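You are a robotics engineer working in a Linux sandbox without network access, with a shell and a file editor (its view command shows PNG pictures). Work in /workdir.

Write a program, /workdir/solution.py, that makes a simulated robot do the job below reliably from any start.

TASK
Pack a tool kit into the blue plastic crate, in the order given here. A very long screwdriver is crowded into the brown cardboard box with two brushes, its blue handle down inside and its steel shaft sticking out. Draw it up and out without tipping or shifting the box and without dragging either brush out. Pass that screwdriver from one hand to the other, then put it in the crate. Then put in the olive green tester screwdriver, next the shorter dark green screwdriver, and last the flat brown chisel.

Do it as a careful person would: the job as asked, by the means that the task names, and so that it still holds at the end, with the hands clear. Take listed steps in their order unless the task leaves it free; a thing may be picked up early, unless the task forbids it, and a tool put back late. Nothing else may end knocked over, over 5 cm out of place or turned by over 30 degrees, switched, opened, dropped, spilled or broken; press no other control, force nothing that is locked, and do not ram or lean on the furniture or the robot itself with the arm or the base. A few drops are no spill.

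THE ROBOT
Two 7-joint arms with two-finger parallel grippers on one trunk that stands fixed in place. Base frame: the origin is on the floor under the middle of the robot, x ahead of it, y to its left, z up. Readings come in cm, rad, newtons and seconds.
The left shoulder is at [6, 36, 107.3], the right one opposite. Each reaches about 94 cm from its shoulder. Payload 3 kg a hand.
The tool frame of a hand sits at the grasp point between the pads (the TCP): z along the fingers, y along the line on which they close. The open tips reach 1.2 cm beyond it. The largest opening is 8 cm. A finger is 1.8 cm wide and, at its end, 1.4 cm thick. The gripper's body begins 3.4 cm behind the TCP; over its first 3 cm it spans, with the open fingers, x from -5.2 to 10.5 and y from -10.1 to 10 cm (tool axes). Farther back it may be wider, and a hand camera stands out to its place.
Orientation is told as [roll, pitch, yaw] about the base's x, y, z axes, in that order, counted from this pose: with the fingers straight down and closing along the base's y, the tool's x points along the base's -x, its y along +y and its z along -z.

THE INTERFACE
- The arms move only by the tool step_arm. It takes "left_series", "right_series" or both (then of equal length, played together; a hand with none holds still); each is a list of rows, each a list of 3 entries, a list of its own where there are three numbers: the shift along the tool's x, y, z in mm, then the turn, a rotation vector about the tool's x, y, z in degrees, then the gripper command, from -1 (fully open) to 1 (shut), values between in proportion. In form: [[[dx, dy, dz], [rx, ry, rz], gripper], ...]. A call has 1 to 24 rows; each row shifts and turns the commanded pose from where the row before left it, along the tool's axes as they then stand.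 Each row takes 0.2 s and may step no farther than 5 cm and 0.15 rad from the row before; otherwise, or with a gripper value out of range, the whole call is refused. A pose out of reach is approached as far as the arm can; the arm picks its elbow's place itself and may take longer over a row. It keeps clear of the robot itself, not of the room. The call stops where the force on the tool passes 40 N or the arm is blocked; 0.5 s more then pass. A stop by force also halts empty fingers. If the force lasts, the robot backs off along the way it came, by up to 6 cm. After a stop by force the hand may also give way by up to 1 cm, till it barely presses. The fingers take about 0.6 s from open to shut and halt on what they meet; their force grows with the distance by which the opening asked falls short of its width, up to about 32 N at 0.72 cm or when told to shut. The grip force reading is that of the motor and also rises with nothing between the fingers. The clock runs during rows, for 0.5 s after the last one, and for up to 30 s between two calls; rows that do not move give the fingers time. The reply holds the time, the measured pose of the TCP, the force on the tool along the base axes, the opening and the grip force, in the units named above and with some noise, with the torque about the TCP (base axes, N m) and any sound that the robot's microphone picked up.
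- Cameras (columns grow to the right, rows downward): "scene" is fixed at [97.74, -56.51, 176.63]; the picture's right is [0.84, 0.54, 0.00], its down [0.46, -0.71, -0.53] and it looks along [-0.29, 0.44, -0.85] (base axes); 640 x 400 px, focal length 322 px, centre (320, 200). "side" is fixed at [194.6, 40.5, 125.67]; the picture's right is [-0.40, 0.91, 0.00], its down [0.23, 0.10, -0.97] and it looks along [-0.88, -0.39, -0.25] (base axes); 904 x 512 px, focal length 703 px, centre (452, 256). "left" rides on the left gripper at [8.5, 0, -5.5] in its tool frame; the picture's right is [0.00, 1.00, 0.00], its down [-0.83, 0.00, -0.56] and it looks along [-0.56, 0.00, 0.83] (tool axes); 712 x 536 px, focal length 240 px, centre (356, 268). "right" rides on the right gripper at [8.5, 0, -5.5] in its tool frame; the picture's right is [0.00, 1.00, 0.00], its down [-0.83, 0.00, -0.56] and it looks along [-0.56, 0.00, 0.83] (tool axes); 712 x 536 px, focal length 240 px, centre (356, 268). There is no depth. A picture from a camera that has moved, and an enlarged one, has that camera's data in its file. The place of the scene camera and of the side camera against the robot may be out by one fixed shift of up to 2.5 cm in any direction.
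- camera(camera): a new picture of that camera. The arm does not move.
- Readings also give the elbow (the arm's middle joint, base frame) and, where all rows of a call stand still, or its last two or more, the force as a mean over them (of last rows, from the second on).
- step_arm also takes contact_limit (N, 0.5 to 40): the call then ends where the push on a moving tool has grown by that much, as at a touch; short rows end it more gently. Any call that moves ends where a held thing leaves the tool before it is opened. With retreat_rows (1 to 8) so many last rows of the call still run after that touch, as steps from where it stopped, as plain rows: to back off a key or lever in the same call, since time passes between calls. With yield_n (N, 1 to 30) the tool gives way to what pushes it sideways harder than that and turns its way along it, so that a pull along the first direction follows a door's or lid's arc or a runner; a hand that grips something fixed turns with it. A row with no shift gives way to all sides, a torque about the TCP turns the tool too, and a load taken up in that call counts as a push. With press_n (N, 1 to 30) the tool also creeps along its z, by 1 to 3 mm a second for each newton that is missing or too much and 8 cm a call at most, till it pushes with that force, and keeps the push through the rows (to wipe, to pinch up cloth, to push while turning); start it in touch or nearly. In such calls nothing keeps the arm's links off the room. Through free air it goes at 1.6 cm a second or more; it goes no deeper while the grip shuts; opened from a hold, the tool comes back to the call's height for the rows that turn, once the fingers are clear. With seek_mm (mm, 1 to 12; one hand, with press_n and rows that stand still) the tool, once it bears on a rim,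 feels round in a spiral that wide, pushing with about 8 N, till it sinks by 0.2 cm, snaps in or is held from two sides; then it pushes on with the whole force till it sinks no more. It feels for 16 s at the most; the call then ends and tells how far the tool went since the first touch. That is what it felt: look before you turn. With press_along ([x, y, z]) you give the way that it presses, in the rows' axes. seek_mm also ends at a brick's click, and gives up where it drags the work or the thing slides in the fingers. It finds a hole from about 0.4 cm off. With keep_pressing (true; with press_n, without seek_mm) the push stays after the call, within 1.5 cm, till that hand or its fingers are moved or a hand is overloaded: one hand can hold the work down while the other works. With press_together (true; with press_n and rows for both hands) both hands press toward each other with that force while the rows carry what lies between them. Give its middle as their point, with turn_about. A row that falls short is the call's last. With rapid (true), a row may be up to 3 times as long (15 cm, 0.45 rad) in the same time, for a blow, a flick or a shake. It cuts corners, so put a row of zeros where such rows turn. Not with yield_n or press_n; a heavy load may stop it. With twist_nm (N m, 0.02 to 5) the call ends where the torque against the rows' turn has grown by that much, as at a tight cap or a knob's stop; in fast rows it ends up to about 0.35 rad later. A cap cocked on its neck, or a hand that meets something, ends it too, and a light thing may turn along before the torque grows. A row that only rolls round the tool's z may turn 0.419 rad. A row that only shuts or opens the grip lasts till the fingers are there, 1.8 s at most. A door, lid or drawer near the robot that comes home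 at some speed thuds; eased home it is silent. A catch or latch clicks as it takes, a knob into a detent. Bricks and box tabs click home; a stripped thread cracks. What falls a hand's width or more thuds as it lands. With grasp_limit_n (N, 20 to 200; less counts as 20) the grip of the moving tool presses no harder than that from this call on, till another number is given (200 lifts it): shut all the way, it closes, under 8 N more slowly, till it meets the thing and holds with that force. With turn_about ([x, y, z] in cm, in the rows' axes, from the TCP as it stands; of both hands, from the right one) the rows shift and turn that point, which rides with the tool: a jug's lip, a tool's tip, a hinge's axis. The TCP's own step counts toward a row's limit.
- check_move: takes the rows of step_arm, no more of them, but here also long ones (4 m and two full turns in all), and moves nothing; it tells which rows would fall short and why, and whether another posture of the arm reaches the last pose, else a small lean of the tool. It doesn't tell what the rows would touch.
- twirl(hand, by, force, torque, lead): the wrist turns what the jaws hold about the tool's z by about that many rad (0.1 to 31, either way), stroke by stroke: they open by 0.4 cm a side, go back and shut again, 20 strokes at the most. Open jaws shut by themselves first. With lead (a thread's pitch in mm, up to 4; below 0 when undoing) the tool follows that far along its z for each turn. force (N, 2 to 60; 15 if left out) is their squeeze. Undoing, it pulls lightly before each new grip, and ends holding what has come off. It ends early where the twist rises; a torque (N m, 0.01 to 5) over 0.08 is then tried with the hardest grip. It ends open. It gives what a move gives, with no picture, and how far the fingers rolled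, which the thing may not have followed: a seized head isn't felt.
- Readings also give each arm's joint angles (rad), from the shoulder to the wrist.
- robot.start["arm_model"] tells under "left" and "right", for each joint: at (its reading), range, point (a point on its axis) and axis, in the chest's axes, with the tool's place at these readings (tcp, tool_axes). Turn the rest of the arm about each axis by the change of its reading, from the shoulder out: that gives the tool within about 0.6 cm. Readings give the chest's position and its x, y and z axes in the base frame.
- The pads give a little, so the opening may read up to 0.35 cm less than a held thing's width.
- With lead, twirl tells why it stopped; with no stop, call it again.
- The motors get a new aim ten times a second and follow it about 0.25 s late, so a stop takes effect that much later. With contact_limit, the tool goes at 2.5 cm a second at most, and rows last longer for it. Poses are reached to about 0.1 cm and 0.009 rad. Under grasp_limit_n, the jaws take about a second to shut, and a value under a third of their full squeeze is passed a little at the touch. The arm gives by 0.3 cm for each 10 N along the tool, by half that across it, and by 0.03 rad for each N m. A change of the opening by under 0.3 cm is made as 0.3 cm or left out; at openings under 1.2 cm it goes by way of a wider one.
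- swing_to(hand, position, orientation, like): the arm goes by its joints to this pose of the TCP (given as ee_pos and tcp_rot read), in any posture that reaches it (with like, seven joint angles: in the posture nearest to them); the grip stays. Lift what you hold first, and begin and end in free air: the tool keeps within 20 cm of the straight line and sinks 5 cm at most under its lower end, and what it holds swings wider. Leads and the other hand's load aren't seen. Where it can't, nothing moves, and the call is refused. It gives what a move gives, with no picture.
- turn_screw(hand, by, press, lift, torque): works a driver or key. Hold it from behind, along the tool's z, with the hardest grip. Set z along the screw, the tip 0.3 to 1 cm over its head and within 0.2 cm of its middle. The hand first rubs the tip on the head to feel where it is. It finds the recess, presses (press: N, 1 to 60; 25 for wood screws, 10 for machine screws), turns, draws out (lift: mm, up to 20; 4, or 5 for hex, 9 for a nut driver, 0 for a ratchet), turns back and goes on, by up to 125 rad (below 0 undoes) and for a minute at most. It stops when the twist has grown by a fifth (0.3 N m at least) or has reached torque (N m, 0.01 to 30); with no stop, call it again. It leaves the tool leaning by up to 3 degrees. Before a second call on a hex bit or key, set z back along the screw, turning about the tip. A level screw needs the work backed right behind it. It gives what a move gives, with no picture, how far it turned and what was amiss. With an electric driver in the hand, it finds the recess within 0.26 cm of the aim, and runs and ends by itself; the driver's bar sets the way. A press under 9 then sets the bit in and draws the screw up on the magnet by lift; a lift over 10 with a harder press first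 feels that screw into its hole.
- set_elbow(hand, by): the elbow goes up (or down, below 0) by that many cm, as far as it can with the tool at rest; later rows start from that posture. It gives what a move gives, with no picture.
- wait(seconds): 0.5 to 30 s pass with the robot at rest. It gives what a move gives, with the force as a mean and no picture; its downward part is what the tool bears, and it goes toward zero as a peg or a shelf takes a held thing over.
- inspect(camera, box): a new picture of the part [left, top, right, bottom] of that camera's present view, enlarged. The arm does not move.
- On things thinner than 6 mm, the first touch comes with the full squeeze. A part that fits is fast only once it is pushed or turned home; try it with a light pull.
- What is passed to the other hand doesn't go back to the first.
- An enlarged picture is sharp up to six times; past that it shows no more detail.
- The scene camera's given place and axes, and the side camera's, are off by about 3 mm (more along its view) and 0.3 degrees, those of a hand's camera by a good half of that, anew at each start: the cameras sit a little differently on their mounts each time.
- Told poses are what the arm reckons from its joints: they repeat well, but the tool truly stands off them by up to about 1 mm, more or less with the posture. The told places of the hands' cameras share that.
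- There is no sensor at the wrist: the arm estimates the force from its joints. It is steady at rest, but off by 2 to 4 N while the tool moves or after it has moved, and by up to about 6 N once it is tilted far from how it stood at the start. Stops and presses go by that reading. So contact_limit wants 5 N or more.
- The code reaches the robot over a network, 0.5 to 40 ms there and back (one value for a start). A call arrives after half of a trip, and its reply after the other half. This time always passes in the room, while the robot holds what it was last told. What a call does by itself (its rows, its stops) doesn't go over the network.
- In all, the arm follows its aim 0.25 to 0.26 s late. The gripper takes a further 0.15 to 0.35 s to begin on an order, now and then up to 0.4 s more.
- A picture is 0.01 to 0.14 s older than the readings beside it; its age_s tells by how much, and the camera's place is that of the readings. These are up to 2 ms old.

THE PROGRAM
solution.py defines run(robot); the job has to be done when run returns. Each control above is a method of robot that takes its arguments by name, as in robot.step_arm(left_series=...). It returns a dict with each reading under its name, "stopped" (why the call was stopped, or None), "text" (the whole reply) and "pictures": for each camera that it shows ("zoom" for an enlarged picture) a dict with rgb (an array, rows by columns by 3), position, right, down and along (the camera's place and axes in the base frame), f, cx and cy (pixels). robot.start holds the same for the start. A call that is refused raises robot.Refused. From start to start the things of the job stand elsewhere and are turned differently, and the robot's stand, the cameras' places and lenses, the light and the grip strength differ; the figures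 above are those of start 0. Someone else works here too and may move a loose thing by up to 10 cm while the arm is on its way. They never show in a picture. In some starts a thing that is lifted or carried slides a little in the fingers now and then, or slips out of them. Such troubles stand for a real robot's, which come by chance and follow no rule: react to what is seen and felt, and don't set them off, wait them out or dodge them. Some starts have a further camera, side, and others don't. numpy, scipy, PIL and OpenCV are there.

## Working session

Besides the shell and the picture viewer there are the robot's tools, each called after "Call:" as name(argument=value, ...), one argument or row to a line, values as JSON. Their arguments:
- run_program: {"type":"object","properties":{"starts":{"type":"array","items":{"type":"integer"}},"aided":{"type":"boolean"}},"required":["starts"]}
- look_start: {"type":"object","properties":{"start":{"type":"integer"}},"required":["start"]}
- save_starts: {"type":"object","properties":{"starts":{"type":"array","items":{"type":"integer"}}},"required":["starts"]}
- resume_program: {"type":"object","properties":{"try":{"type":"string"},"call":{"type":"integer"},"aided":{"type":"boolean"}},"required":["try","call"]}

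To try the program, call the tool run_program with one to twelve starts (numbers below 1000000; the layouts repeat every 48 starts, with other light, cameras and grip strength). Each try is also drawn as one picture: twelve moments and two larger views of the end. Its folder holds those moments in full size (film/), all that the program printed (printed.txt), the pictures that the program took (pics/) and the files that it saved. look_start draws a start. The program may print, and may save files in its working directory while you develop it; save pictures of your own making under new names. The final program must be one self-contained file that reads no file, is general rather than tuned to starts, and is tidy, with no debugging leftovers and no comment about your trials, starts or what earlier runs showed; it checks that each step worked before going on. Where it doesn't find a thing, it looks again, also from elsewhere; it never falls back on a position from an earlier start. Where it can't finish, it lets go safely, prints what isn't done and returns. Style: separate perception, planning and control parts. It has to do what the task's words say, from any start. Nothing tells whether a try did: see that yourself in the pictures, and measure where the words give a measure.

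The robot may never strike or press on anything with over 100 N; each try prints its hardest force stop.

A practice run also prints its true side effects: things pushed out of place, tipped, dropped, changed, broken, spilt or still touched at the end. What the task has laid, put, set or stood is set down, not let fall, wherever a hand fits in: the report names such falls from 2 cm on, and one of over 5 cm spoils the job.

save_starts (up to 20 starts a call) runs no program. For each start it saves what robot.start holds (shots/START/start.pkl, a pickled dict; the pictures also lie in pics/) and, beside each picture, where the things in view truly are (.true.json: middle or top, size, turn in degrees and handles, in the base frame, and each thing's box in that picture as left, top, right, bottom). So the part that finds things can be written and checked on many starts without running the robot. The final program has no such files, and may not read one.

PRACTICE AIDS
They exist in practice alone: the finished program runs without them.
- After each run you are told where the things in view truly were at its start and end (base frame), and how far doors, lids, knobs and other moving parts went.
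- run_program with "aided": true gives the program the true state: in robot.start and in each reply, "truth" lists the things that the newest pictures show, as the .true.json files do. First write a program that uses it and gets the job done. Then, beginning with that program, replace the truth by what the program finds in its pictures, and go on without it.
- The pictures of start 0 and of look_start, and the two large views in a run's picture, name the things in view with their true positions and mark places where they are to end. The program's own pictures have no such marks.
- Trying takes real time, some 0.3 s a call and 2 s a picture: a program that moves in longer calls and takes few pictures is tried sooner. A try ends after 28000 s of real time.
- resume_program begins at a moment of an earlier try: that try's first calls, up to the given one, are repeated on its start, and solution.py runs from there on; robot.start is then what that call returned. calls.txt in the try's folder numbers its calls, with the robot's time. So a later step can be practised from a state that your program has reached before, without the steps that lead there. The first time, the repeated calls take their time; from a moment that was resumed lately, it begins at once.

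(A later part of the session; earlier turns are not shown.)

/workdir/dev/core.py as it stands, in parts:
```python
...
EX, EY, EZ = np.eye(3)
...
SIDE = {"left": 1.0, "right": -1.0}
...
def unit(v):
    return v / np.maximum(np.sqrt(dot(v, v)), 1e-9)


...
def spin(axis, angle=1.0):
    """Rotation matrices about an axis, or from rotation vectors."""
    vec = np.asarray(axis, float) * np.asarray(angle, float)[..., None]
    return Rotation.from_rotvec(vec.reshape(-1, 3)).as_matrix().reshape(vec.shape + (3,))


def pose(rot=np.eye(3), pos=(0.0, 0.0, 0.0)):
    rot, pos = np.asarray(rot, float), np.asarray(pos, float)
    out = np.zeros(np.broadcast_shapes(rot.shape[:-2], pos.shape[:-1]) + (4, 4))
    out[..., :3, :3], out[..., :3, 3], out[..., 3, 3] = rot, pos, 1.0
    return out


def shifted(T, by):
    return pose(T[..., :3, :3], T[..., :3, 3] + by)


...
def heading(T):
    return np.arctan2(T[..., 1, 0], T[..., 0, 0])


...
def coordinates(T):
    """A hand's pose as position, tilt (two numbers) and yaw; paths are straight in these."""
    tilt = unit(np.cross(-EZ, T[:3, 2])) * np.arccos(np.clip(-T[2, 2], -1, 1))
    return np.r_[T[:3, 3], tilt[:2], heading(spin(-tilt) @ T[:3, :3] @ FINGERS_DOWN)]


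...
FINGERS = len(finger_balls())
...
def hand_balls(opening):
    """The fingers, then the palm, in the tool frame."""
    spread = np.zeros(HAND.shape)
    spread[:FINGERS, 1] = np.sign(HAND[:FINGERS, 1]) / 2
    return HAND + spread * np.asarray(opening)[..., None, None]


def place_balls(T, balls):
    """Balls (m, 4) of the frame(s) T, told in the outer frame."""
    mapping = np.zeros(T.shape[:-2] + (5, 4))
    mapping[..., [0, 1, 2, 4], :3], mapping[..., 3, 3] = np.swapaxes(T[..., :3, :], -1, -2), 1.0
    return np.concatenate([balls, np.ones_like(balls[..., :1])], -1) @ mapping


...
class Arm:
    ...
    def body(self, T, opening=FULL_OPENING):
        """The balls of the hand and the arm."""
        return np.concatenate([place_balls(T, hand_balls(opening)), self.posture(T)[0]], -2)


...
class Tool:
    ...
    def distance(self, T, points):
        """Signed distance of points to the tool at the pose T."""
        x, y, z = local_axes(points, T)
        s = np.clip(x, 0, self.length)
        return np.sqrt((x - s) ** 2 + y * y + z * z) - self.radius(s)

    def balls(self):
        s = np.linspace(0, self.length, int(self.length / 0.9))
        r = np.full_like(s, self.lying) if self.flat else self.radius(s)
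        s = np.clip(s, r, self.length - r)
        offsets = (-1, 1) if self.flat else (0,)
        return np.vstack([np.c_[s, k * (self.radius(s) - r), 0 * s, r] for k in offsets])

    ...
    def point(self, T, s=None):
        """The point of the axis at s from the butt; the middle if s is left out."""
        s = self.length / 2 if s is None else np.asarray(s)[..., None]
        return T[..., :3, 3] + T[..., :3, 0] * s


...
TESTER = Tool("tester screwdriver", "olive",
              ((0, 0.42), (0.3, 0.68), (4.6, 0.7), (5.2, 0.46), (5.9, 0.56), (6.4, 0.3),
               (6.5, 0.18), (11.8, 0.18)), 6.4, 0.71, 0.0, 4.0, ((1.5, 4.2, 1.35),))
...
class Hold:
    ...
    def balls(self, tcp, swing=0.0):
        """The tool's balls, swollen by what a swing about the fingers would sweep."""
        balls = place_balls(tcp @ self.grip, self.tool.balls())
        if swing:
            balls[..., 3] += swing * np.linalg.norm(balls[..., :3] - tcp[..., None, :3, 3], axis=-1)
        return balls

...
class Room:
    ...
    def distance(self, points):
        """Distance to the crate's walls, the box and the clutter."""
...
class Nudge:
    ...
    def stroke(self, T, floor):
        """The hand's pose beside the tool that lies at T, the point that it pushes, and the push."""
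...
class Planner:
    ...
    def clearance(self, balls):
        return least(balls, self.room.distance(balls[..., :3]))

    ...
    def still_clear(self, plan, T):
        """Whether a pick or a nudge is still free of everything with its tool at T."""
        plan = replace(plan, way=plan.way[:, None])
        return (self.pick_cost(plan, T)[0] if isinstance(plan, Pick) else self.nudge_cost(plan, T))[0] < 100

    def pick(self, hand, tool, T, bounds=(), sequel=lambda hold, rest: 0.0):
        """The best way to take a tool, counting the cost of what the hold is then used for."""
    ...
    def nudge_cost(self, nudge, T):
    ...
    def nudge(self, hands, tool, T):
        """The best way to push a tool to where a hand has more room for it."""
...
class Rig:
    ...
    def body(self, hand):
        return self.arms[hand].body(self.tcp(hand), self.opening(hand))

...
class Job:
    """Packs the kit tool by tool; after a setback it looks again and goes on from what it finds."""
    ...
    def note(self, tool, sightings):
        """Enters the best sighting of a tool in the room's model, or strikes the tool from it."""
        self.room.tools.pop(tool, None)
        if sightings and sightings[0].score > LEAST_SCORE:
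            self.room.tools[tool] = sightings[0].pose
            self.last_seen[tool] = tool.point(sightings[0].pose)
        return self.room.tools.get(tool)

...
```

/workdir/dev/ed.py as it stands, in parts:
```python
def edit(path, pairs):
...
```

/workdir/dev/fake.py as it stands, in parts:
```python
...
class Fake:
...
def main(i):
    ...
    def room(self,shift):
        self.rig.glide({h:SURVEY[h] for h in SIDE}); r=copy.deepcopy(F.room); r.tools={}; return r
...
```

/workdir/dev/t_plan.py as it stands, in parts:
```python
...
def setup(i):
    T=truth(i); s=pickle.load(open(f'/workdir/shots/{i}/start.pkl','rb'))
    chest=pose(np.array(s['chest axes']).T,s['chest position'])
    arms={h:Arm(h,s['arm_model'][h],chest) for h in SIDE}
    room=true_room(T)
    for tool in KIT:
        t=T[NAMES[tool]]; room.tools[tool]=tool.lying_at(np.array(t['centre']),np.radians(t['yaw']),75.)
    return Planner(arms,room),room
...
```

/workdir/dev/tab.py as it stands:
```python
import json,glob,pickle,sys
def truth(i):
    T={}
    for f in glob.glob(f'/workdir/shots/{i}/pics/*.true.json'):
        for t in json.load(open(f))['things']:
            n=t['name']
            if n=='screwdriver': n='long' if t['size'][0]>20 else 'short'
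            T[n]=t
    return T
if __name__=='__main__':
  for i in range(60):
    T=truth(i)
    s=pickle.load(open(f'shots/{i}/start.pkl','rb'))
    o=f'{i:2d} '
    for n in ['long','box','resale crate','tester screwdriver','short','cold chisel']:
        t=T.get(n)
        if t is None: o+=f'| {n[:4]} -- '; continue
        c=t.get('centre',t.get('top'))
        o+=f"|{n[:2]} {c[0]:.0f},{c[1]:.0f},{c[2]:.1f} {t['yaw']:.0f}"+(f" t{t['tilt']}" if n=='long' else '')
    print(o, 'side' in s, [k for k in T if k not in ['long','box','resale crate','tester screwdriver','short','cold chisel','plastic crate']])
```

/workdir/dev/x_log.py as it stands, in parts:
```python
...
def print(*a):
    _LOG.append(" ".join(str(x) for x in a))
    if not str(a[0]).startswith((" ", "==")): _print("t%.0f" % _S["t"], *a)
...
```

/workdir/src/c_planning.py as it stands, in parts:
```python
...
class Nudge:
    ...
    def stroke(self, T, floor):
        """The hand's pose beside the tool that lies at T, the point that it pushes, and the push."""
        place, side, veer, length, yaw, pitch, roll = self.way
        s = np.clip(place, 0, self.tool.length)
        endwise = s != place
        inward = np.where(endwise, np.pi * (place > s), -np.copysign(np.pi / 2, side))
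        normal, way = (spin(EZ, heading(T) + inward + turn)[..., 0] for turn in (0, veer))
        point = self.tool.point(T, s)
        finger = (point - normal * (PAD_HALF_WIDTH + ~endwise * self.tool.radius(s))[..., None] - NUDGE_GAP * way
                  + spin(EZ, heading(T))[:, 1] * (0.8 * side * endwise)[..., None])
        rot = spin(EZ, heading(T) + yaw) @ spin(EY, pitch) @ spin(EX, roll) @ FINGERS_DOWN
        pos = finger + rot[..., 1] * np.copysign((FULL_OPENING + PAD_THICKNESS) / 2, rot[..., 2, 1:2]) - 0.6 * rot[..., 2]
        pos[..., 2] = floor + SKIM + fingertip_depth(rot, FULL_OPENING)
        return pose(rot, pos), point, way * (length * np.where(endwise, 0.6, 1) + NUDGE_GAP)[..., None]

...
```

```bash
cd /workdir && cat dev/fake.py dev/x_log.py dev/t_plan.py dev/fk.sh
```

```text
"""Kinematic stand-in for the robot; perception is stubbed with the truth. usage: fake.py [-v] [-t] layouts"""
import sys,time,pickle,copy,traceback
sys.path.insert(0,'/workdir/dev')
import core
from t_plan import *
ARGS=sys.argv[1:]; V='-v' in ARGS; TROUBLE='-t' in ARGS
class Fake:
    class Refused(Exception): pass
    def __init__(s,i,seed):
        s.P,s.room=setup(i%48); s.start=pickle.load(open(f'/workdir/shots/{i%48}/start.pkl','rb')); s.rng=np.random.default_rng(seed)
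        s.T={h:hand_pose(s.start[h+'_ee_pos']) for h in SIDE}; s.w={h:8. for h in SIDE}; s.T0=dict(s.T)
        s.held={}; s.falls={}; s.log=[]; s.worst={'hand':99,'arm':99,'load':99,'other':99,'reach':99}; s.n=0; s.t=0; s.moved=set(); s.last=0
    def note(s,*a):
        s.log.append(' '.join(map(str,a)))
        if V: print('   ',*a)
    def reply(s,stopped=None):
        r={'stopped':stopped,'pictures':{},'t':s.t}
        for h in SIDE:
            r[h+'_ee_pos']=s.T[h][:3,3].copy(); r[h+'_tcp_rot']=Rotation.from_matrix(s.T[h][:3,:3]@FINGERS_DOWN).as_euler('xyz'); r[h+'_gripper_width']=s.w[h]
            r[h+'_elbow']=s.P.arms[h].posture(s.T[h])[0][-4,:3]
        return r
    def pic(s,c):
        p=dict(s.start['pictures'][c])
        if c in SIDE:
            M=s.T[c]@inverse(s.T0[c]); p['position']=carry(M,np.array([p['position']],float))[0]
            for k in ('right','down','along'): p[k]=M[:3,:3]@p[k]
        return p
    def camera(s,camera): return dict(s.reply(),pictures={camera:s.pic(camera)})
    def inspect(s,camera,box): return dict(s.reply(),pictures={'zoom':s.pic(camera)})
    def set_elbow(s,hand,by): return s.reply()
    def swing_to(s,hand,position,orientation,like=None):
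        s.T[hand]=pose(Rotation.from_euler('xyz',orientation).as_matrix()@FINGERS_DOWN,position); return s.reply()
    def drop(s,h,why):
        hold=s.held.pop(h); tool=hold.tool
        if any(o.tool is tool for o in s.held.values()): return
        T=s.T[h]@hold.grip; mid=tool.point(T); fl=s.room.floor(mid)
        fall=tool.point(T,tool.balance)[2]-(fl+tool.lying-tool.slope*tool.balance); yaw=heading(T)
        for k in range(200):
            j=(fall>4)*(1+k/10); L=tool.lying_at(mid+s.rng.normal(0,j*1.2,3),yaw+s.rng.normal(0,0.3*j),0); L=tool.lying_at(tool.point(L),heading(L),s.room.floor(tool.point(L)))
            if not j or s.P.clearance(place_balls(L,tool.balls()))>0: break
        s.room.tools[tool]=L; s.falls[tool]=fall
        s.note(why,tool.name,h,'fall %.1f'%fall,'crate' if s.room.in_crate(tool.point(L)) else 'bench')
    def close(s,h,want=0.):
        cands=[(t,T) for t,T in s.room.tools.items()]+[(o.tool,s.T[o.hand]@o.grip) for o in s.held.values() if o.hand!=h]
        for tool,T in cands:
            G=inverse(s.T[h])@T; a=-dot(G[:3,3],G[:3,0])[0]; p=tool.point(G,a)
            if 0<a<tool.length and abs(p[1])<s.w[h]/2 and np.hypot(p[0],p[2])<1.6 and want<tool.grip_near(a)[1]:
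                d=unit(G[:3,0]*(1,0,1)); ax=np.cross(G[:3,0],d); R=spin(unit(ax),np.arcsin(np.linalg.norm(ax)))
                G=pose(R,p*(1,0,1))@shifted(G,-p)
                s.held[h]=Hold(h,tool,G); s.room.tools.pop(tool,None); s.w[h]=float(tool.grip_near(a)[1]); s.note('grasp',tool.name,h,'%.1f'%a); return
        s.w[h]=want
        if want==0: s.note('empty grasp')
    def step_arm(s,left_series=None,right_series=None,contact_limit=None):
        s.n+=1; series={h:r for h,r in (('left',left_series),('right',right_series)) if r}; s.t+=0.5
        for k in range(len(next(iter(series.values())))):
            s.t+=0.2
            for h,rows in series.items():
                assert len(rows)<=24; sh,tu,g=rows[k]; assert np.linalg.norm(sh)<=50 and np.linalg.norm(tu)<=8.59 and -1<=g<=1,(sh,tu,g)
                T=s.T[h]@pose(spin(np.radians(tu)),np.array(sh)/10); want=(1-g)*4
                arm,lim=s.P.arms[h].posture(T); s.worst['reach']=min(s.worst['reach'],lim[0])
                low=T[2,3]-fingertip_depth(T[:3,:3],s.w[h])-s.room.floor(T[:3,3])
                if h in s.held: low=min(low,s.P.headroom(s.held[h].balls(T))+0.3)
                if low<-0.05 and T[2,3]<s.T[h][2,3]:
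                    if not contact_limit: s.note('RAM')
                    return s.reply('contact')
                if lim[0]<-1 : s.note('out of reach'); continue
                s.T[h]=T
                if h in s.held and want>s.w[h]: s.drop(h,'release')
                if h not in s.held:
                    if want<s.w[h]-1e-6 and want<2.5: s.close(h,want)
                    else: s.w[h]=want
                body=place_balls(T,hand_balls(s.w[h]))
                for key,v in (('hand',s.P.clearance(body)),('arm',s.P.clearance(arm)),('load',s.P.clearance(s.held[h].balls(T)) if h in s.held else 99),('other',separation(np.vstack([body,arm]),s.P.arms[OTHER[h]].body(s.T[OTHER[h]],s.w[OTHER[h]])))):
                    s.worst[key]=min(s.worst[key],v)
                if TROUBLE:
                    if h in s.held and len(s.held)==1 and np.linalg.norm(sh)>1 and s.rng.random()<0.003:
                        s.drop(h,'SLIP'); s.w[h]=0.; return s.reply('the held thing left the tool')
                    for tool,L in list(s.room.tools.items()):
                        if tool not in s.moved and h not in s.held and np.linalg.norm(tool.point(L,tool.balance)-T[:3,3])<7:
                            s.moved.add(tool)
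                            if s.rng.random()<0.15 and not s.room.in_crate(tool.point(L)):
                                for _ in range(50):
                                    a=s.rng.uniform(0,6.28); M=shifted(L,s.rng.uniform(4,10)*np.array([np.cos(a),np.sin(a),0])); b=place_balls(M,tool.balls())
                                    if s.P.clearance(b)>0.5 and s.room.inland(b).min()>1 and s.P.tool_clearance(b,tool)>0.5: s.room.tools[tool]=M; s.note('MOVED',tool.name); break
        return s.reply()
def main(i):
    F=Fake(i,i)
    def room(self,shift):
        self.rig.glide({h:SURVEY[h] for h in SIDE}); r=copy.deepcopy(F.room); r.tools={}; return r
    def sight(views,room,tool,centre,span):
        T=F.room.tools.get(tool)
        return [Sighting(T.copy(),0.7,0.7,1.)] if T is not None and (np.abs(tool.point(T)-centre)[:2]<span).all() else []
    core.Job.survey_from=room; core.sight_tool=sight
    core.sight_again=lambda v,room,tool,T: sight([v],room,tool,tool.point(T),17)
    def lying(view,mask,room,tool,T):
        L=F.room.tools.get(tool)
        there=L is not None and np.linalg.norm(tool.point(L)-tool.point(T))<1.5
        return Sighting(L.copy() if there else T,0.7*there,0.7*there,1.)
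    core.fit_lying=lying
    core.sight_held=lambda v,hold,tcp: Sighting(tcp@F.held[hold.hand].grip if hold.hand in F.held else tcp,0.7,0.7,1.)
    core.seek_crate=lambda v,T,*a,**k:(T.copy(),0.8); core.crate_match=lambda *a:0.8
    out=[]; core.print=lambda *a:(out.append(' '.join(a)),V and print(*a))
    t0=time.time()
    try: core.run(F)
    except Exception: out.append('CRASH '+traceback.format_exc()[-600:])
    ok=[t in F.room.tools and F.room.in_crate(t.point(F.room.tools[t])) for t in KIT]
    print('%3d'%i,'ok  ' if all(ok) and max(F.falls.values())<5 else 'FAIL','falls',' '.join('%.1f'%F.falls.get(t,99) for t in KIT),' '.join('%s %.1f'%kv for kv in F.worst.items()),'grasps',sum(l.startswith('grasp') for l in F.log),'t%.0f cpu%.0f'%(F.t,time.time()-t0),
          *['\n      '+l for l in dict.fromkeys(out) if 'is in the crate' not in l and not (TROUBLE and ('left the tool' in l or 'lost what' in l or 'closed to 0' in l))],*['\n      '+l for l in dict.fromkeys(F.log) if l[:3] in('RAM','out') or (l[:4]=='SLIP' and 'crate' in l)],flush=True)
if __name__=='__main__':
    for a in ARGS:
        if a[0]!='-':
            for i in (range(*map(int,a.split(':'))) if ':' in a else [int(a)]): main(i)
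import pickle as _pk, time as _tm, functools as _ft, traceback as _tb
np.set_printoptions(precision=2, suppress=True, linewidth=200)
_print = print
_LOG = []
def print(*a):
    _LOG.append(" ".join(str(x) for x in a))
    if not str(a[0]).startswith((" ", "==")): _print("t%.0f" % _S["t"], *a)
_S = {"n": 0, "rec": [], "truth": None}
class _Proxy:
    def __init__(s, r): s._r = r; s.start = r.start; _S["truth"] = r.start.get("truth"); _S["t"] = r.start["t"]
    def __getattr__(s, name):
        f = getattr(s._r, name)
        if name == "Refused": return f
        def call(**kw):
            r = f(**kw); _S["n"] += 1
            if r.get("truth"): _S["truth"] = r["truth"]
            if "t" in r: _S["t"] = r["t"]
            if name == "step_arm":
                for h in SIDE:
                    if h + "_series" in kw:
                        print("    #%d t%.0f %s %dr%s" % (_S["n"], r["t"], h[0], len(kw[h + "_series"]), " c" if "contact_limit" in kw else ""),
                              r[h + "_ee_pos"], np.round(r[h + "_tcp_rot"], 2), "w", r[h + "_gripper_width"], "F", r[h + "_ft_force"], (r["stopped"] or "")[:110],
                              [l[:200] for l in r["text"].splitlines() if "sound" in l.lower() or "heard" in l.lower() or "out of reach" in l] or "")
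                        if "contact_limit" not in kw and hasattr(_S.get("rig"), "arms") and len(kw[h + "_series"]) > 3:
                            T = pose(Rotation.from_euler("xyz", r[h + "_tcp_rot"]).as_matrix() @ FINGERS_DOWN, r[h + "_ee_pos"])
                            _S["rec"].append(("posture", h, T, r[h + "_joint angles"], r[h + "_elbow"]))
            elif name in ("camera", "inspect"): print("    #%d %s" % (_S["n"], name), kw)
            else: print("    #%d %s" % (_S["n"], name), kw, r["stopped"])
            return r
        return call
def _slim(v):
    return dict(eye=v.eye, matrix=v.matrix, focal=v.focal, rgb=cv2.imencode(".png", v.rgb)[1], clear=np.packbits(v.clear > 0), cast=getattr(v, "cast", 0))
_vi = View.__init__
def _vinit(self, picture, cast=0.0): _vi(self, picture, cast); self.cast = cast
View.__init__ = _vinit
def _true(tool):
    for t in _S["truth"] or []:
        n = t["name"]
        if (n == "screwdriver" and tool is (LONG if t["size"][0] > 20 else SHORT)) or (n == "tester screwdriver" and tool is TESTER) or (n == "cold chisel" and tool is CHISEL):
            return t["centre"], t["yaw"], t["tilt"]
def _wrap(owner, name, after=None):
    f = owner[name] if isinstance(owner, dict) else getattr(owner, name)
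    @_ft.wraps(f)
    def g(*a, **k):
        t0 = _tm.process_time()
        if after is None: print("==", name, *[x.name for x in a if isinstance(x, Tool)])
        out = f(*a, **k)
        if after: after(out, _tm.process_time() - t0, *a, **k)
        return out
    if isinstance(owner, dict): owner[name] = g
    else: setattr(owner, name, g)
def _desc(tool, s): return "%s %.0f s%.2f e%.2f v%.2f" % (tool.point(s.pose), np.degrees(heading(s.pose)), s.score, s.edges, s.shown)
def _a_sight(out, dt, views, room, tool, centre, span, expected=None):
    print("  sight", tool.name, " | ".join(_desc(tool, s) for s in out[:3]), "true", _true(tool), "%.1fs" % dt)
    _S["rec"].append(("sight", [_slim(v) for v in views], dict(level=room.level, crate=room.crate.copy(), tools={t.name: T.copy() for t, T in room.tools.items()}), tool.name, centre, span, expected, _true(tool)))
def _a_again(out, dt, view, room, tool, T):
    print("  again", tool.name, " | ".join(_desc(tool, s) for s in out[:3]), "expected", tool.point(T), "true", _true(tool), "%.1fs" % dt)
    _S["rec"].append(("again", [_slim(view)], dict(level=room.level, crate=room.crate.copy(), tools={t.name: T.copy() for t, T in room.tools.items()}), tool.name, T, _true(tool)))
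_wrap(globals(), "sight_again", _a_again)
def _a_held(out, dt, view, hold, tcp, *a):
    views = [view]
    if out is not None: print("  held", hold.tool.name, "expected", hold.tool.point(tcp @ hold.grip), "seen", _desc(hold.tool, out), "turn %.1f" % np.degrees(gap(out.pose, tcp @ hold.grip)[1]), "true", _true(hold.tool), "%.1fs" % dt)
    _S["rec"].append(("held", [_slim(v) for v in views], hold.hand, hold.tool.name, hold.grip.copy(), tcp, _true(hold.tool)))
_ll = Job.last_look
def _last_look(self, hand, tool, T):
    f = globals()["fit_lying"]
    def g(view, mask, room, tool, T):
        out = f(view, mask, room, tool, T)
        print("  last", tool.name, _desc(tool, out), "expected", tool.point(T), "true", _true(tool))
        _S["rec"].append(("last", [_slim(view)], dict(level=room.level, crate=room.crate.copy(), tools={t.name: T.copy() for t, T in room.tools.items()}), tool.name, T, _true(tool)))
        return out
    globals()["fit_lying"] = g
    try: return _ll(self, hand, tool, T)
    finally: globals()["fit_lying"] = f
Job.last_look = _last_look
def _a_room(room, dt, *a):
    print("  room level %.2f crate" % room.level, room.crate[:2, 3], "%.1f" % np.degrees(heading(room.crate)), "box", None if room.box is None else (room.box[:2, 3], round(np.degrees(heading(room.box)))), len(room.clutter), "%.0fs" % dt)
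    _S["rec"].append(("room", room.level, room.outline, room.crate.copy(), None if room.box is None else room.box.copy(), room.clutter.astype(np.float32)))
_wrap(globals(), "sight_tool", _a_sight); _wrap(globals(), "sight_held", _a_held); _wrap(globals(), "build_room", _a_room)
for _n in ("fetch", "push", "untangle", "hand_over", "stow", "lay_nearer", "recover", "finish"): _wrap(Job, _n)
_wrap(Planner, "search", lambda out, dt, s, c, b, what: print("  plan", what, out[0], "cost %.1f %.1fs" % (out[1], dt)))
_wrap(Planner, "nudge", lambda out, dt, *a: print("  plan nudge", out.hand, out.way, "%.1fs" % dt))
_wrap(Planner, "route", lambda out, dt, s, hand, *a: print("  route", hand, len(out), "%.1fs" % dt))
def _a_moved(out, dt, job):
    print("  crate moved", out, "%.1fs" % dt, "match %.2f" % _S.get("match", -1), [(t["name"], t.get("centre")) for t in _S["truth"] or [] if t["name"] in ("box", "plastic crate")])
_wrap(Job, "crate_moved", _a_moved); _wrap(globals(), "crate_match", lambda out, dt, *a: _S.update(match=out))
_wrap(Rig, "__init__", lambda out, dt, s, r: _S.update(rig=s))
_run = run
def run(robot):
    try: _run(_Proxy(robot))
    except Exception: print(_tb.format_exc())
    _pk.dump(_S["rec"], open("rec.pkl", "wb"))
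    open("log.txt", "w").write("\n".join(_LOG) + "\n")
import sys,time,pickle
sys.path.insert(0,'/workdir/dev')
from core import *
from tab import truth
from t_perc import true_room,NAMES
np.set_printoptions(precision=2,suppress=True,linewidth=200)
def setup(i):
    T=truth(i); s=pickle.load(open(f'/workdir/shots/{i}/start.pkl','rb'))
    chest=pose(np.array(s['chest axes']).T,s['chest position'])
    arms={h:Arm(h,s['arm_model'][h],chest) for h in SIDE}
    room=true_room(T)
    for tool in KIT:
        t=T[NAMES[tool]]; room.tools[tool]=tool.lying_at(np.array(t['centre']),np.radians(t['yaw']),75.)
    return Planner(arms,room),room
def desc(P,hold,b):
    poses=np.stack([shifted(b.tcp,EZ*b.rise*k) for k in (0,.33,.67,1)])
    sl=P.slacks(hold.hand,poses,hold.width+RELEASE_GAP).min(0)
    T=b.tcp@hold.grip; t=hold.tool
    fall=t.point(T,t.balance)[2]-(76.2+t.lying-t.slope*t.balance)
    balls=hold.balls(b.tcp)
    return 'lean %2.0f fall %.1f reach %.1f hand %.1f arm %.1f load %.1f tools %.1f'%(np.degrees(lean(b.tcp)),fall,sl[0]/2,sl[3],sl[4],P.clearance(balls),min(9,P.tool_clearance(np.vstack([balls,place_balls(b.tcp,hand_balls(hold.width+RELEASE_GAP))]),t)))
def lay(room,hold,b):
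    T=b.tcp@hold.grip; room.tools[hold.tool]=hold.tool.lying_at(hold.tool.point(T),heading(T),room.floor(hold.tool.point(T)))
if __name__=='__main__':
  for i in map(int,sys.argv[1:]):
    P,room=setup(i); t0=time.time()
    try:
        grips=P.stowing_grips('left',LONG); t1=time.time()
        pick,price=P.pick('right',LONG,room.tools[LONG],P.MEETING_BOUNDS,lambda h,p:P.meeting_cost(h,grips,p)); t2=time.time()
        tcp,hold=pick.grasp(room.tools[LONG],75.)
        g,t,taken=P.meet(hold,grips,tcp); t3=time.time()
        b=P.stow(taken,t); t4=time.time()
        print(i,'grips',grips[1],'pick',pick.way,'%.1f'%price,'take %.1f'%taken.place,'g',coordinates(g),'t',coordinates(t),'times %.0f %.0f %.0f %.0f'%(t1-t0,t2-t1,t3-t2,t4-t3))
        print('   long ',desc(P,taken,b)); lay(room,taken,b)
        for tool in KIT[1:]:
            t0=time.time()
            try: pick,price=P.pick('left',tool,room.tools[tool],P.stow_bounds(tool),P.stow_cost)
            except Setback: price=999
            tag='direct %.1f'%price
            if price>8:
                try:
                    pk,pr=P.pick('right',tool,room.tools[tool],P.rest_bounds(tool),lambda h,p:P.rest_cost(h,p,'left'))
                    tag+=' relay %.1f'%pr
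                    if pr+3<price:
                        tcp,hold=pk.grasp(room.tools[tool],75.); b=P.rest(hold,tcp,'left'); lay(room,hold,b)
                        pick,price=P.pick('left',tool,room.tools[tool],P.stow_bounds(tool),P.stow_cost); tag+=' then %.1f'%price
                except Setback as e:
                    if price==999: raise
            tcp,hold=pick.grasp(room.tools[tool],75.); b=P.stow(hold,tcp)
            print('  ',tool.name[:5],desc(P,hold,b),tag,pick.way,'%.0fs'%(time.time()-t0)); lay(room,hold,b)
    except Setback as e: print(i,'FAIL',e)
#!/bin/bash
# usage: fk.sh from to [flags]
export OMP_NUM_THREADS=1 OPENBLAS_NUM_THREADS=1
python3 /workdir/dev/fake.py $3 $1:$2:2 > /tmp/fa.txt 2>&1 &
python3 /workdir/dev/fake.py $3 $(($1+1)):$2:2 > /tmp/fb.txt 2>&1
wait; cat /tmp/fa.txt /tmp/fb.txt
```

```bash
cd /workdir && cat dev/ed.py dev/build.py dev/py && python3 - <<'EOF'
import re
p='/workdir/dev/fake.py'; s=open(p).read()
s=s.replace("""                body=place_balls(T,hand_balls(s.w[h]))
""","""                body=place_balls(T,hand_balls(s.w[h]))
                if h not in s.held and s.w[h]>7.9: s.shove(body[:FINGERS])
""")
s=s.replace("""    def step_arm(s,""","""    def shove(s,balls):
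        for tool,L in list(s.room.tools.items()):
            for _ in range(30):
                d=tool.distance(L,balls[:,:3])-balls[:,3]; k=d.argmin()
                if d[k]>-0.02: break
                a=np.clip((balls[k,:3]-L[:3,3])@L[:3,0],0,tool.length); p=tool.point(L,a); n=unit((p-balls[k,:3])*(1,1,0)); c=tool.point(L,tool.balance)
                m=np.cross(p-c,n)[2]; rho2=(tool.length/3.5)**2; f=min(-d[k],0.1)/(1+m*m/rho2)
                L=pose(spin(EZ,f*m/rho2),c+f*n)@shifted(L,-c); s.room.tools[tool]=L
                if not s.log or not s.log[-1].startswith('shove'): s.note('shove',tool.name)
    def step_arm(s,""")
s=s.replace("core.crate_match=lambda *a:0.8","core.follow_crate=lambda *a:None")
s=s.replace("'grasps',","'shoves',sum(l.startswith('shove') for l in F.log),'grasps',")
open(p,'w').write(s)
EOF
python3 dev/build.py x_log.py >/dev/null; cat dev/core.py | wc -l; export OMP_NUM_THREADS=1; (python3 dev/fake.py -v 40 > /tmp/a.txt 2>&1 &); python3 dev/fake.py 24 6; cat /tmp/a.txt
```

```text
def edit(path, pairs):
    path='/workdir/src/'+path
    s=open(path).read()
    for p in pairs:
        if len(p)==2:
            assert s.count(p[0])==1,(path,p[0],s.count(p[0])); s=s.replace(p[0],p[1])
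        else:
            assert s.count(p[0])==1,(path,p[0],s.count(p[0]))
            a=s.index(p[0]); b=s.index(p[1],a) if p[1] else len(s); s=s[:a]+p[2]+s[b:]
    open(path,'w').write(s)
import glob,sys
parts=sorted(glob.glob('/workdir/src/*.py'))
src=''.join(open(p).read() for p in parts)
open('/workdir/dev/core.py','w').write(src)
extra=''.join('\n\n'+open('/workdir/dev/'+a).read() for a in sys.argv[1:])
open('/workdir/solution.py','w').write(src+extra)
print(len(src.splitlines()),'lines')
#!/bin/bash
OMP_NUM_THREADS=1 OPENBLAS_NUM_THREADS=1 PYTHONPATH=/workdir/dev:$PYTHONPATH exec python3 "$@"
2095
 24 ok   falls 0.0 0.4 -0.0 0.2 hand 1.2 arm 1.8 load 1.2 other 3.0 reach 1.2 shoves 0 grasps 6 t254 cpu26
  6 ok   falls 0.3 0.2 0.2 0.6 hand 0.8 arm 2.0 load 1.3 other 4.1 reach 1.5 shoves 0 grasps 6 t242 cpu31
```

```bash
cd /workdir && sleep 20; cat /tmp/a.txt; pgrep -f fake.py
```

```text
5887
```

```bash
cd /workdir && sleep 45; cat /tmp/a.txt; pgrep -f fake.py
```

```text
5887
```

```bash
cd /workdir && pkill -f fake.py; timeout 120 dev/py -u dev/fake.py -v 40 2>&1 | head -60
```

```text
    grasp long screwdriver right 12.0
    release long screwdriver right fall 0.0 bench
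    grasp long screwdriver right 21.4
    grasp long screwdriver left 5.7
    release long screwdriver left fall 0.2 crate
The long screwdriver is in the crate.
```

```bash
cd /workdir && cat > /tmp/n.py <<'EOF'
from t_plan import *
import core
P,room=setup(40); tool=TESTER; T=room.tools[tool]
print(room.crate[:2,3],np.degrees(heading(room.crate)),tool.point(T),np.degrees(heading(T)), P.clearance(place_balls(T,tool.balls())))
t0=time.time()
try: print(P.pick('left',tool,T))
except Setback as e: print(e)
print(time.time()-t0); t0=time.time()
try:
    n=P.nudge(SIDE,tool,T); print(n.hand,n.way,P.nudge_cost(replace(n,way=n.way[:,None]),T), P.still_clear(n,T)); s,p,push=n.stroke(T,75.); print(coordinates(s),p,push)
except Setback as e: print(e)
print(time.time()-t0)
EOF
dev/py /tmp/n.py
```

```text
[77. 28.] 0.0 [54.3  23.3  75.71] 94.0 1.67385257395663
there is no clear way to take the tester screwdriver
1.7496774196624756
right [13.66  1.   -0.54  6.86 -1.46 -0.48 -0.39] [0.77] True
[53.14 26.58 78.31 -0.31 -0.52  0.09] [53.89 29.19 75.71] [-2.26 -4.48  0.  ]
7.533100605010986
```

```bash
cd /workdir && cat > /tmp/n2.py <<'EOF'
import sys
sys.argv=['x','-v']
import fake, core, time
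from fake import *
cp=core.Job.choose_plan
def choose(self,tool,T):
    t0=time.time(); p=cp(self,tool,T); print('plan',tool.name,tool.point(T),'%.0f'%np.degrees(heading(T)),type(p).__name__,p.hand,p.way,'%.0fs'%(time.time()-t0),flush=True); return p
core.Job.choose_plan=choose
core.KIT=(TESTER,)
main(40)
EOF
timeout 100 dev/py -u /tmp/n2.py
```

```text
plan tester screwdriver [54.3  23.3  75.71] 94 Nudge right [12.98  0.96 -0.6   7.   -1.66 -0.46 -0.29] 17s
plan tester screwdriver [54.3  23.3  75.71] 94 Nudge right [13.91  1.   -0.6   6.99 -1.74 -0.43 -0.24] 15s
plan tester screwdriver [54.3  23.3  75.71] 94 Nudge right [13.82  1.   -0.6   5.97 -1.84 -0.41 -0.18] 18s
plan tester screwdriver [54.3  23.3  75.71] 94 Nudge right [13.78  0.92 -0.6   6.95 -1.73 -0.43 -0.25] 18s
plan tester screwdriver [54.3  23.3  75.71] 94 Nudge right [12.66  1.   -0.59  7.   -1.69 -0.45 -0.27] 18s
```

```bash
cd /workdir && dev/py - <<'EOF'
from ed import edit
edit('c_planning.py',[("(0.8 * side * endwise)","(0.35 * side * endwise)")])
p='/workdir/dev/fake.py'; s=open(p).read()
a=s.index("    def shove("); b=s.index("    def step_arm(s,")
s=s[:a]+'''    def shove(s,balls,way):
        for tool,L in list(s.room.tools.items()):
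            for _ in range(60):
                d=tool.distance(L,balls[:,:3])-balls[:,3]; k=d.argmin()
                if d[k]>-0.02: break
                a=np.clip((balls[k,:3]-L[:3,3])@L[:3,0],0,tool.length); p=tool.point(L,a); n=unit((p-balls[k,:3])*(1,1,0)); c=tool.point(L,tool.balance)
                rho2=(tool.handle/3)**2; r=np.cross(EZ,p-c)[:2]; M=np.eye(2)+np.outer(r,r)/rho2; w=unit(way*(1,1,0))[:2]
                f=np.linalg.solve(M,w); t=np.array([-n[1],n[0]]); fn,ft=f@n[:2],f@t
                if fn<=0 or abs(ft)>0.9*fn: f=n[:2]+0.9*np.sign(ft)*t*(fn>0)
                f=f*min(-d[k],0.05)/max((M@f)@n[:2],0.1*np.linalg.norm(M@f))
                L=pose(spin(EZ,f@r/rho2),c+np.r_[f,0])@shifted(L,-c)
                for _ in range(5):
                    b=place_balls(L,tool.balls()); dd=s.room.distance(b[:,:3])-b[:,3]+0.3; k=dd.argmin()
                    if dd[k]>0: break
                    n=unit(np.array([s.room.distance(b[k:k+1,:3]+e*0.1)[0]-s.room.distance(b[k:k+1,:3]-e*0.1)[0] for e in (EX,EY,0*EZ)])); c=tool.point(L,tool.balance)
                    m=np.cross(b[k,:3]-c,n)[2]; g=-dd[k]/(1+m*m/rho2); L=pose(spin(EZ,g*m/rho2),c+g*n)@shifted(L,-c)
                s.room.tools[tool]=L
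                if not s.log or not s.log[-1].startswith('shove'): s.note('shove',tool.name)
'''+s[b:]
s=s.replace("s.shove(body[:FINGERS])","s.shove(body[:FINGERS],T[:3,:3]@np.array(sh))")
open(p,'w').write(s)
EOF
python3 dev/build.py x_log.py; timeout 150 dev/py -u /tmp/n2.py
```

```text
2095 lines
plan tester screwdriver [54.3  23.3  75.71] 94 Nudge right [11.86  0.46 -0.56  7.   -1.87 -0.44 -0.17] 18s
    shove tester screwdriver
plan tester screwdriver [54.33 23.16 75.71] 94 Nudge right [12.76  0.97 -0.6   7.   -1.86 -0.42 -0.17] 17s
plan tester screwdriver [54.33 23.16 75.71] 94 Nudge right [14.32  0.89 -0.6   5.8  -1.72 -0.47 -0.26] 18s
plan tester screwdriver [54.33 23.16 75.71] 94 Nudge right [15.34  0.18 -0.6   6.69 -1.47 -0.53 -0.4 ] 17s
plan tester screwdriver [54.33 23.16 75.71] 94 Nudge right [13.09  0.65 -0.6   7.   -1.89 -0.42 -0.14] 18s
plan tester screwdriver [54.34 23.01 75.71] 93 Nudge right [15.08  0.05 -0.6   6.03 -1.85 -0.45 -0.18] 17s
plan tester screwdriver [54.4  22.88 75.71] 92 Nudge right [15.73  0.18 -0.6   5.97 -1.85 -0.44 -0.15] 16s
```

```bash
cd /workdir && cat > dev/x_only.py <<'EOF'
_pack = Job.pack
def _only(self, tool):
    if tool is TESTER: _pack(self, tool)
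Job.pack = _only
MOST_STEPS = 8
EOF
python3 dev/build.py x_log.py x_only.py
```

```text
2095 lines
```

Call:
run_program(
  starts=[40,88],
  aided=true,
)

```text
start 40: the program ran to its end; ended at 289 s after 70 calls; force stops 0; side effects: none; picture: runs/029_start40/film.png
truly, at the start (base frame, cm): screwdriver middle [76.7, -20.6, 76.1], turned -90.0 degrees; resale crate top [77.0, 28.0, 76.2], turned 0.0 degrees; tester screwdriver middle [54.3, 23.3, 75.7], turned 94.0 degrees; screwdriver middle [67.1, -1.1, 75.8], turned -169.0 degrees; cold chisel middle [61.7, -9.3, 75.5], turned 112.0 degrees; box middle [87.1, 4.1, 82.5], turned -178.0 degrees; hand brush middle [93.2, 4.4, 89.4], turned -178.0 degrees; wire brush middle [92.1, -0.1, 86.1], turned -180.0 degrees
truly, at the end (base frame, cm): screwdriver middle [76.7, -20.6, 76.1], turned -90.0 degrees; resale crate top [77.0, 28.0, 76.2], turned 0.0 degrees; tester screwdriver middle [53.0, 19.7, 75.7], turned 128.0 degrees; screwdriver middle [67.1, -1.1, 75.8], turned -169.0 degrees; cold chisel middle [61.7, -9.3, 75.5], turned 112.0 degrees; box middle [87.1, 4.1, 82.5], turned -178.0 degrees
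t153 Setback: the tester screwdriver is not where it was seen.
t208 Setback: the tester screwdriver is not where it was seen.
t261 Setback: the tester screwdriver is not where it was seen.
t282 Stopped: the tester screwdriver could not be packed.
t282 Not packed: long screwdriver, tester screwdriver, short screwdriver, chisel.

start 88: the program ran to its end; ended at 265 s after 69 calls; force stops 0; side effects: none; picture: runs/029_start88/film.png
truly, at the start (base frame, cm): screwdriver middle [76.7, -20.6, 76.1], turned -90.0 degrees; resale crate top [77.0, 28.0, 76.2], turned 0.0 degrees; tester screwdriver middle [54.3, 23.3, 75.7], turned 94.0 degrees; screwdriver middle [67.1, -1.1, 75.8], turned -169.0 degrees; cold chisel middle [61.7, -9.3, 75.5], turned 112.0 degrees; box middle [87.1, 4.1, 82.5], turned -178.0 degrees; plastic crate middle [77.0, 28.0, 83.5], turned 0.0 degrees
truly, at the end (base frame, cm): screwdriver middle [76.7, -20.6, 76.1], turned -90.0 degrees; resale crate top [77.0, 28.0, 76.2], turned 0.0 degrees; tester screwdriver middle [52.7, 21.2, 75.7], turned 133.0 degrees; screwdriver middle [67.1, -1.1, 75.8], turned -169.0 degrees; cold chisel middle [61.7, -9.3, 75.5], turned 112.0 degrees; box middle [87.1, 4.1, 82.5], turned -178.0 degrees
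t131 Setback: the tester screwdriver is not where it was seen.
t195 Setback: the tester screwdriver is not where it was seen.
t214 Setback: the tester screwdriver is not where it was seen.
t234 Setback: the tester screwdriver is not where it was seen.
t256 Stopped: the tester screwdriver could not be packed.
t256 Not packed: long screwdriver, tester screwdriver, short screwdriver, chisel.
```

```bash
cd /workdir && grep -v "^    #" runs/029_start40/log.txt | cut -c1-220; echo; grep -v "^    #" runs/029_start88/log.txt | cut -c1-220 | tail -42; ls runs/029_start40/pics | tail -20
```

```text
  room level 74.72 crate [76.92 28.1 ] -0.2 box (array([86.5,  4. ]), 3) 22038 8s
  sight long screwdriver [ 77.13 -20.6   75.72] -90 s0.66 e0.75 v0.71 | [ 77.12 -20.59  75.72] -90 s0.65 e0.75 v0.71 | [ 76.89 -20.24  75.72] -90 s0.63 e0.70 v0.84 true ([76.7, -20.6, 76.1], -90.0, 2) 0.7s
  sight tester screwdriver [54.24 23.63 75.43] 95 s0.65 e0.71 v1.00 | [54.53 18.17 75.43] -87 s0.33 e0.56 v1.00 true ([54.3, 23.3, 75.7], 94.0, 0) 0.2s
  sight short screwdriver [67.2  -0.9  75.48] -169 s0.73 e0.78 v1.00 | [67.3  -1.16 75.48] -169 s0.67 e0.73 v1.00 | [71.76 -0.05 75.48] 9 s0.34 e0.62 v1.00 true ([67.1, -1.1, 75.8], -169.0, 0) 0.2s
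  sight chisel [61.79 -9.38 75.27] 113 s0.55 e0.60 v1.00 | [85.54 -4.95 75.27] 6 s0.14 e0.27 v1.00 | [ 88.53 -39.8   75.27] 140 s0.13 e0.43 v0.86 true ([61.7, -9.3, 75.5], 112.0, 1) 5.3s
== fetch tester screwdriver
  plan nudge right [15.73  0.05 -0.57  6.57 -1.9  -0.43 -0.14] 8.0s
  route left 1 0.1s
  route right 1 0.1s
  again tester screwdriver [54.8  22.78 75.43] 95 s0.75 e0.76 v0.73 expected [54.24 23.63 75.43] true ([54.3, 23.3, 75.7], 94.0, 0) 0.0s
  last tester screwdriver [54.88 22.68 75.71] 97 s0.42 e0.55 v0.67 expected [54.8  22.78 75.71] true ([54.3, 23.3, 75.7], 94.0, 0)
== push
== fetch tester screwdriver
  plan look [ 54.55  25.03 116.63  -0.36   0.4 ] cost 3.8 0.2s
  plan look [ 54.91  21.24 103.85  -0.74   0.49] cost 2.2 0.2s
  route right 1 0.1s
  sight tester screwdriver [53.69 20.04 75.43] 113 s0.58 e0.68 v1.00 | [55.7  14.97 75.43] -68 s0.35 e0.56 v1.00 true ([53.6, 20.0, 75.7], 113.0, 23) 0.1s
  plan nudge right [11.8  -0.28  0.15  2.   -2.19 -0.4  -0.28] 7.4s
  route right 1 0.1s
  sight tester screwdriver [54.28 19.33 75.43] 113 s0.42 e0.64 v0.72 | [56.37 14.08 75.43] -70 s0.17 e0.42 v0.62 true ([53.6, 20.0, 75.7], 113.0, 23) 0.1s
  again tester screwdriver [54.29 19.32 75.43] 113 s0.42 e0.64 v0.72 | [54.28 19.33 75.43] 113 s0.42 e0.64 v0.72 | [56.37 14.08 75.43] -70 s0.17 e0.42 v0.62 expected [53.69 20.04 75.43] true ([53.6, 20.0, 75.7], 113.0, 2
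  last tester screwdriver [54.26 19.31 75.7 ] 114 s0.20 e0.53 v1.00 expected [54.29 19.32 75.7 ] true ([53.6, 20.0, 75.7], 113.0, 23)
== push
== fetch tester screwdriver
  plan look [ 54.68  18.39 102.63  -0.53   0.48] cost 2.1 0.2s
  route right 1 0.1s
  sight tester screwdriver [56.41 15.32 75.43] -53 s0.74 e0.75 v0.57 | [53.08 19.64 75.43] 129 s0.61 e0.70 v0.88 true ([53.0, 19.7, 75.7], 128.0, 23) 0.1s
  plan take the tester screwdriver [  1.5   -0.69  -0.44   0.63  56.63 -13.54   1.86   0.09   0.01   0.  ] cost 12.3 4.8s
  route right 1 0.1s
  sight tester screwdriver [53.67 19.23 75.43] 128 s0.33 e0.72 v0.70 | [68.35 -2.13 75.43] -167 s0.00 e0.63 v0.71 true ([53.0, 19.7, 75.7], 128.0, 23) 0.1s
  again tester screwdriver [53.67 19.23 75.43] 128 s0.33 e0.72 v0.70 | [57.05 14.84 75.43] -53 s0.16 e0.55 v0.40 | [68.35 -2.13 75.43] -167 s0.00 e0.63 v0.71 expected [56.41 15.32 75.43] true ([53.0, 19.7, 75.7], 128.0, 
Setback: the tester screwdriver is not where it was seen.
== recover
== fetch tester screwdriver
  plan look [ 62.07  14.56 113.51   0.7    0.56] cost 2.3 0.2s
  plan look [ 54.24  12.7  103.91   0.21   0.34] cost 1.8 0.2s
  route right 1 0.1s
  sight tester screwdriver [53.05 19.87 75.43] 128 s0.61 e0.68 v0.89 | [56.33 15.47 75.43] -54 s0.34 e0.57 v0.73 true ([53.0, 19.7, 75.7], 128.0, 23) 0.1s
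  plan nudge right [11.78 -0.12  0.6   2.51  0.19  0.32  0.03] 7.5s
  route right 2 0.1s
  again tester screwdriver [52.94 19.74 75.43] 128 s0.65 e0.71 v0.89 expected [53.05 19.87 75.43] true ([53.0, 19.7, 75.7], 128.0, 23) 0.0s
== fetch tester screwdriver
  plan take the tester screwdriver [ 4.2   0.07  0.46  0.71 55.69 -8.97 -1.26 -0.08 -0.03  0.  ] cost 14.6 1.2s
  route right 2 0.1s
  sight tester screwdriver [53.57 19.39 75.43] 127 s0.26 e0.68 v0.71 | [56.79 15.02 75.43] -55 s0.10 e0.52 v0.49 true ([53.0, 19.7, 75.7], 128.0, 23) 0.1s
  again tester screwdriver [53.57 19.39 75.43] 127 s0.26 e0.68 v0.71 | [53.58 19.39 75.43] 127 s0.25 e0.68 v0.71 | [56.79 15.02 75.43] -55 s0.10 e0.52 v0.49 expected [52.94 19.74 75.43] true ([53.0, 19.7, 75.7], 128.0, 2
Setback: the tester screwdriver is not where it was seen.
== recover
== fetch tester screwdriver
  plan look [ 60.46  21.54 114.69   0.     0.6 ] cost 2.8 0.3s
  plan look [ 50.58  19.32 102.73  -0.27   0.37] cost 1.8 0.2s
  route right 1 0.1s
  sight tester screwdriver [53.15 19.76 75.43] 127 s0.58 e0.68 v0.87 | [56.33 15.31 75.43] -54 s0.33 e0.58 v0.61 true ([53.0, 19.7, 75.7], 128.0, 23) 0.1s
  plan nudge right [11.76 -0.58  0.49  2.    0.17  0.5   0.08] 7.4s
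  route right 2 0.1s
  again tester screwdriver [52.98 19.73 75.43] 129 s0.71 e0.76 v0.88 expected [53.15 19.76 75.43] true ([53.0, 19.7, 75.7], 128.0, 23) 0.0s
== fetch tester screwdriver
  plan take the tester screwdriver [ 4.2   0.89  0.46  0.71 53.67 -5.24 -1.23 -0.08  0.01  0.  ] cost 16.2 1.2s
  route right 2 0.1s
  sight tester screwdriver [53.46 19.64 75.43] 128 s0.23 e0.71 v0.72 | [56.72 15.13 75.43] -56 s0.11 e0.53 v0.49 true ([53.0, 19.7, 75.7], 128.0, 23) 0.1s
  again tester screwdriver [53.46 19.64 75.43] 128 s0.23 e0.71 v0.72 | [53.46 19.64 75.43] 128 s0.23 e0.71 v0.72 | [56.72 15.13 75.43] -56 s0.11 e0.53 v0.49 expected [52.98 19.73 75.43] true ([53.0, 19.7, 75.7], 128.0, 2
Setback: the tester screwdriver is not where it was seen.
== recover
== fetch tester screwdriver
  plan look [ 61.15  22.93 113.88   0.22   0.6 ] cost 2.8 0.2s
  plan look [ 50.36  19.47 102.39  -0.25   0.35] cost 1.8 0.2s
  route right 1 0.1s
  sight tester screwdriver [53.09 19.69 75.43] 128 s0.66 e0.72 v0.87 | [56.35 15.27 75.43] -54 s0.31 e0.58 v0.62 true ([53.0, 19.7, 75.7], 128.0, 23) 0.1s
  plan take the tester screwdriver [ 4.2   1.    0.46  0.85 67.47 -9.   -1.61 -0.1  -0.01  0.  ] cost 18.1 5.1s
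  route right 1 0.1s
  sight tester screwdriver [53.65 19.65 75.43] 128 s0.37 e0.73 v0.70 | [56.93 15.13 75.43] -56 s0.11 e0.51 v0.48 true ([53.0, 19.7, 75.7], 128.0, 23) 0.1s
  again tester screwdriver [53.65 19.65 75.43] 128 s0.37 e0.73 v0.70 | [53.71 19.59 75.43] 127 s0.30 e0.70 v0.70 | [56.93 15.13 75.43] -56 s0.11 e0.51 v0.48 expected [53.09 19.69 75.43] true ([53.0, 19.7, 75.7], 128.0, 2
Stopped: the tester screwdriver could not be packed.
Not packed: long screwdriver, tester screwdriver, short screwdriver, chisel.
== finish
  route right 2 0.1s

  sight tester screwdriver [56.52 16.83 75.24] -48 s0.68 e0.71 v0.55 | [52.83 20.85 75.24] 134 s0.50 e0.63 v0.87 true ([52.7, 21.2, 75.7], 133.0, 23) 0.1s
  plan take the tester screwdriver [  1.5   -0.27  -0.4    0.55  69.61 -14.09   1.81  -0.08  -0.03   0.  ] cost 10.6 1.0s
  route right 1 0.1s
  sight tester screwdriver  true ([52.7, 21.2, 75.7], 133.0, 23) 0.0s
  again tester screwdriver [57.41 16.59 75.24] -47 s0.26 e0.66 v0.34 expected [56.52 16.83 75.24] true ([52.7, 21.2, 75.7], 133.0, 23) 0.1s
Setback: the tester screwdriver is not where it was seen.
== recover
== fetch tester screwdriver
  plan look [ 62.14  19.46 112.28   0.42   0.58] cost 2.8 0.2s
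  plan look [ 56.78  15.94 102.69  -0.52   0.46] cost 2.2 0.2s
  route right 1 0.1s
  sight tester screwdriver [56.43 16.85 75.24] -49 s0.72 e0.73 v0.57 | [52.79 20.89 75.24] 134 s0.51 e0.64 v0.88 true ([52.7, 21.2, 75.7], 133.0, 23) 0.1s
  plan take the tester screwdriver [  1.62  -0.78  -0.42   0.55  59.   -22.65   2.09  -0.08   0.04   0.  ] cost 9.5 1.4s
  route right 1 0.1s
  sight tester screwdriver  true ([52.7, 21.2, 75.7], 133.0, 23) 0.0s
  again tester screwdriver [57.49 16.49 75.24] -48 s0.24 e0.68 v0.33 expected [56.43 16.85 75.24] true ([52.7, 21.2, 75.7], 133.0, 23) 0.1s
Setback: the tester screwdriver is not where it was seen.
== recover
== fetch tester screwdriver
  plan look [ 61.91  20.19 114.21   0.6    0.6 ] cost 2.8 0.2s
  plan look [ 56.6   16.41 103.04  -0.54   0.46] cost 2.2 0.2s
  route right 1 0.1s
  sight tester screwdriver [56.47 16.9  75.24] -48 s0.71 e0.73 v0.57 | [52.79 20.91 75.24] 134 s0.52 e0.65 v0.88 true ([52.7, 21.2, 75.7], 133.0, 23) 0.1s
  plan take the tester screwdriver [  1.92  -0.95  -0.45   0.54  57.39 -15.98   1.83   0.08  -0.     0.  ] cost 10.8 1.2s
  route right 1 0.1s
  sight tester screwdriver  true ([52.7, 21.2, 75.7], 133.0, 23) 0.0s
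  again tester screwdriver [57.42 16.43 75.24] -49 s0.21 e0.67 v0.32 expected [56.47 16.9  75.24] true ([52.7, 21.2, 75.7], 133.0, 23) 0.1s
Setback: the tester screwdriver is not where it was seen.
== recover
== fetch tester screwdriver
  plan look [ 62.01  19.44 111.66   0.49   0.59] cost 2.7 0.2s
  plan look [ 56.85  16.02 102.56  -0.55   0.47] cost 2.2 0.2s
  route right 1 0.1s
  sight tester screwdriver [56.49 16.84 75.24] -49 s0.72 e0.73 v0.57 | [52.79 20.92 75.24] 133 s0.51 e0.65 v0.88 true ([52.7, 21.2, 75.7], 133.0, 23) 0.1s
  plan take the tester screwdriver [  1.55  -0.38  -0.42   0.55  58.33 -24.04   1.95   0.04   0.02   0.  ] cost 9.8 5.3s
  route right 1 0.1s
  sight tester screwdriver [53.65 20.54 75.24] 133 s0.29 e0.72 v0.67 true ([52.7, 21.2, 75.7], 133.0, 23) 0.1s
  again tester screwdriver [57.46 16.53 75.24] -46 s0.45 e0.73 v0.33 | [53.65 20.54 75.24] 133 s0.29 e0.72 v0.67 expected [56.49 16.84 75.24] true ([52.7, 21.2, 75.7], 133.0, 23) 0.2s
Stopped: the tester screwdriver could not be packed.
Not packed: long screwdriver, tester screwdriver, short screwdriver, chisel.
== finish
  route right 2 0.1s
051_zoom.json
051_zoom.png
054_right.json
054_right.png
057_zoom.json
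057_zoom.png
062_right.json
062_right.png
066_right.json
066_right.png
069_zoom.json
069_zoom.png
073_right.json
073_right.png
077_right.json
077_right.png
080_zoom.json
080_zoom.png
083_right.json
083_right.png
```

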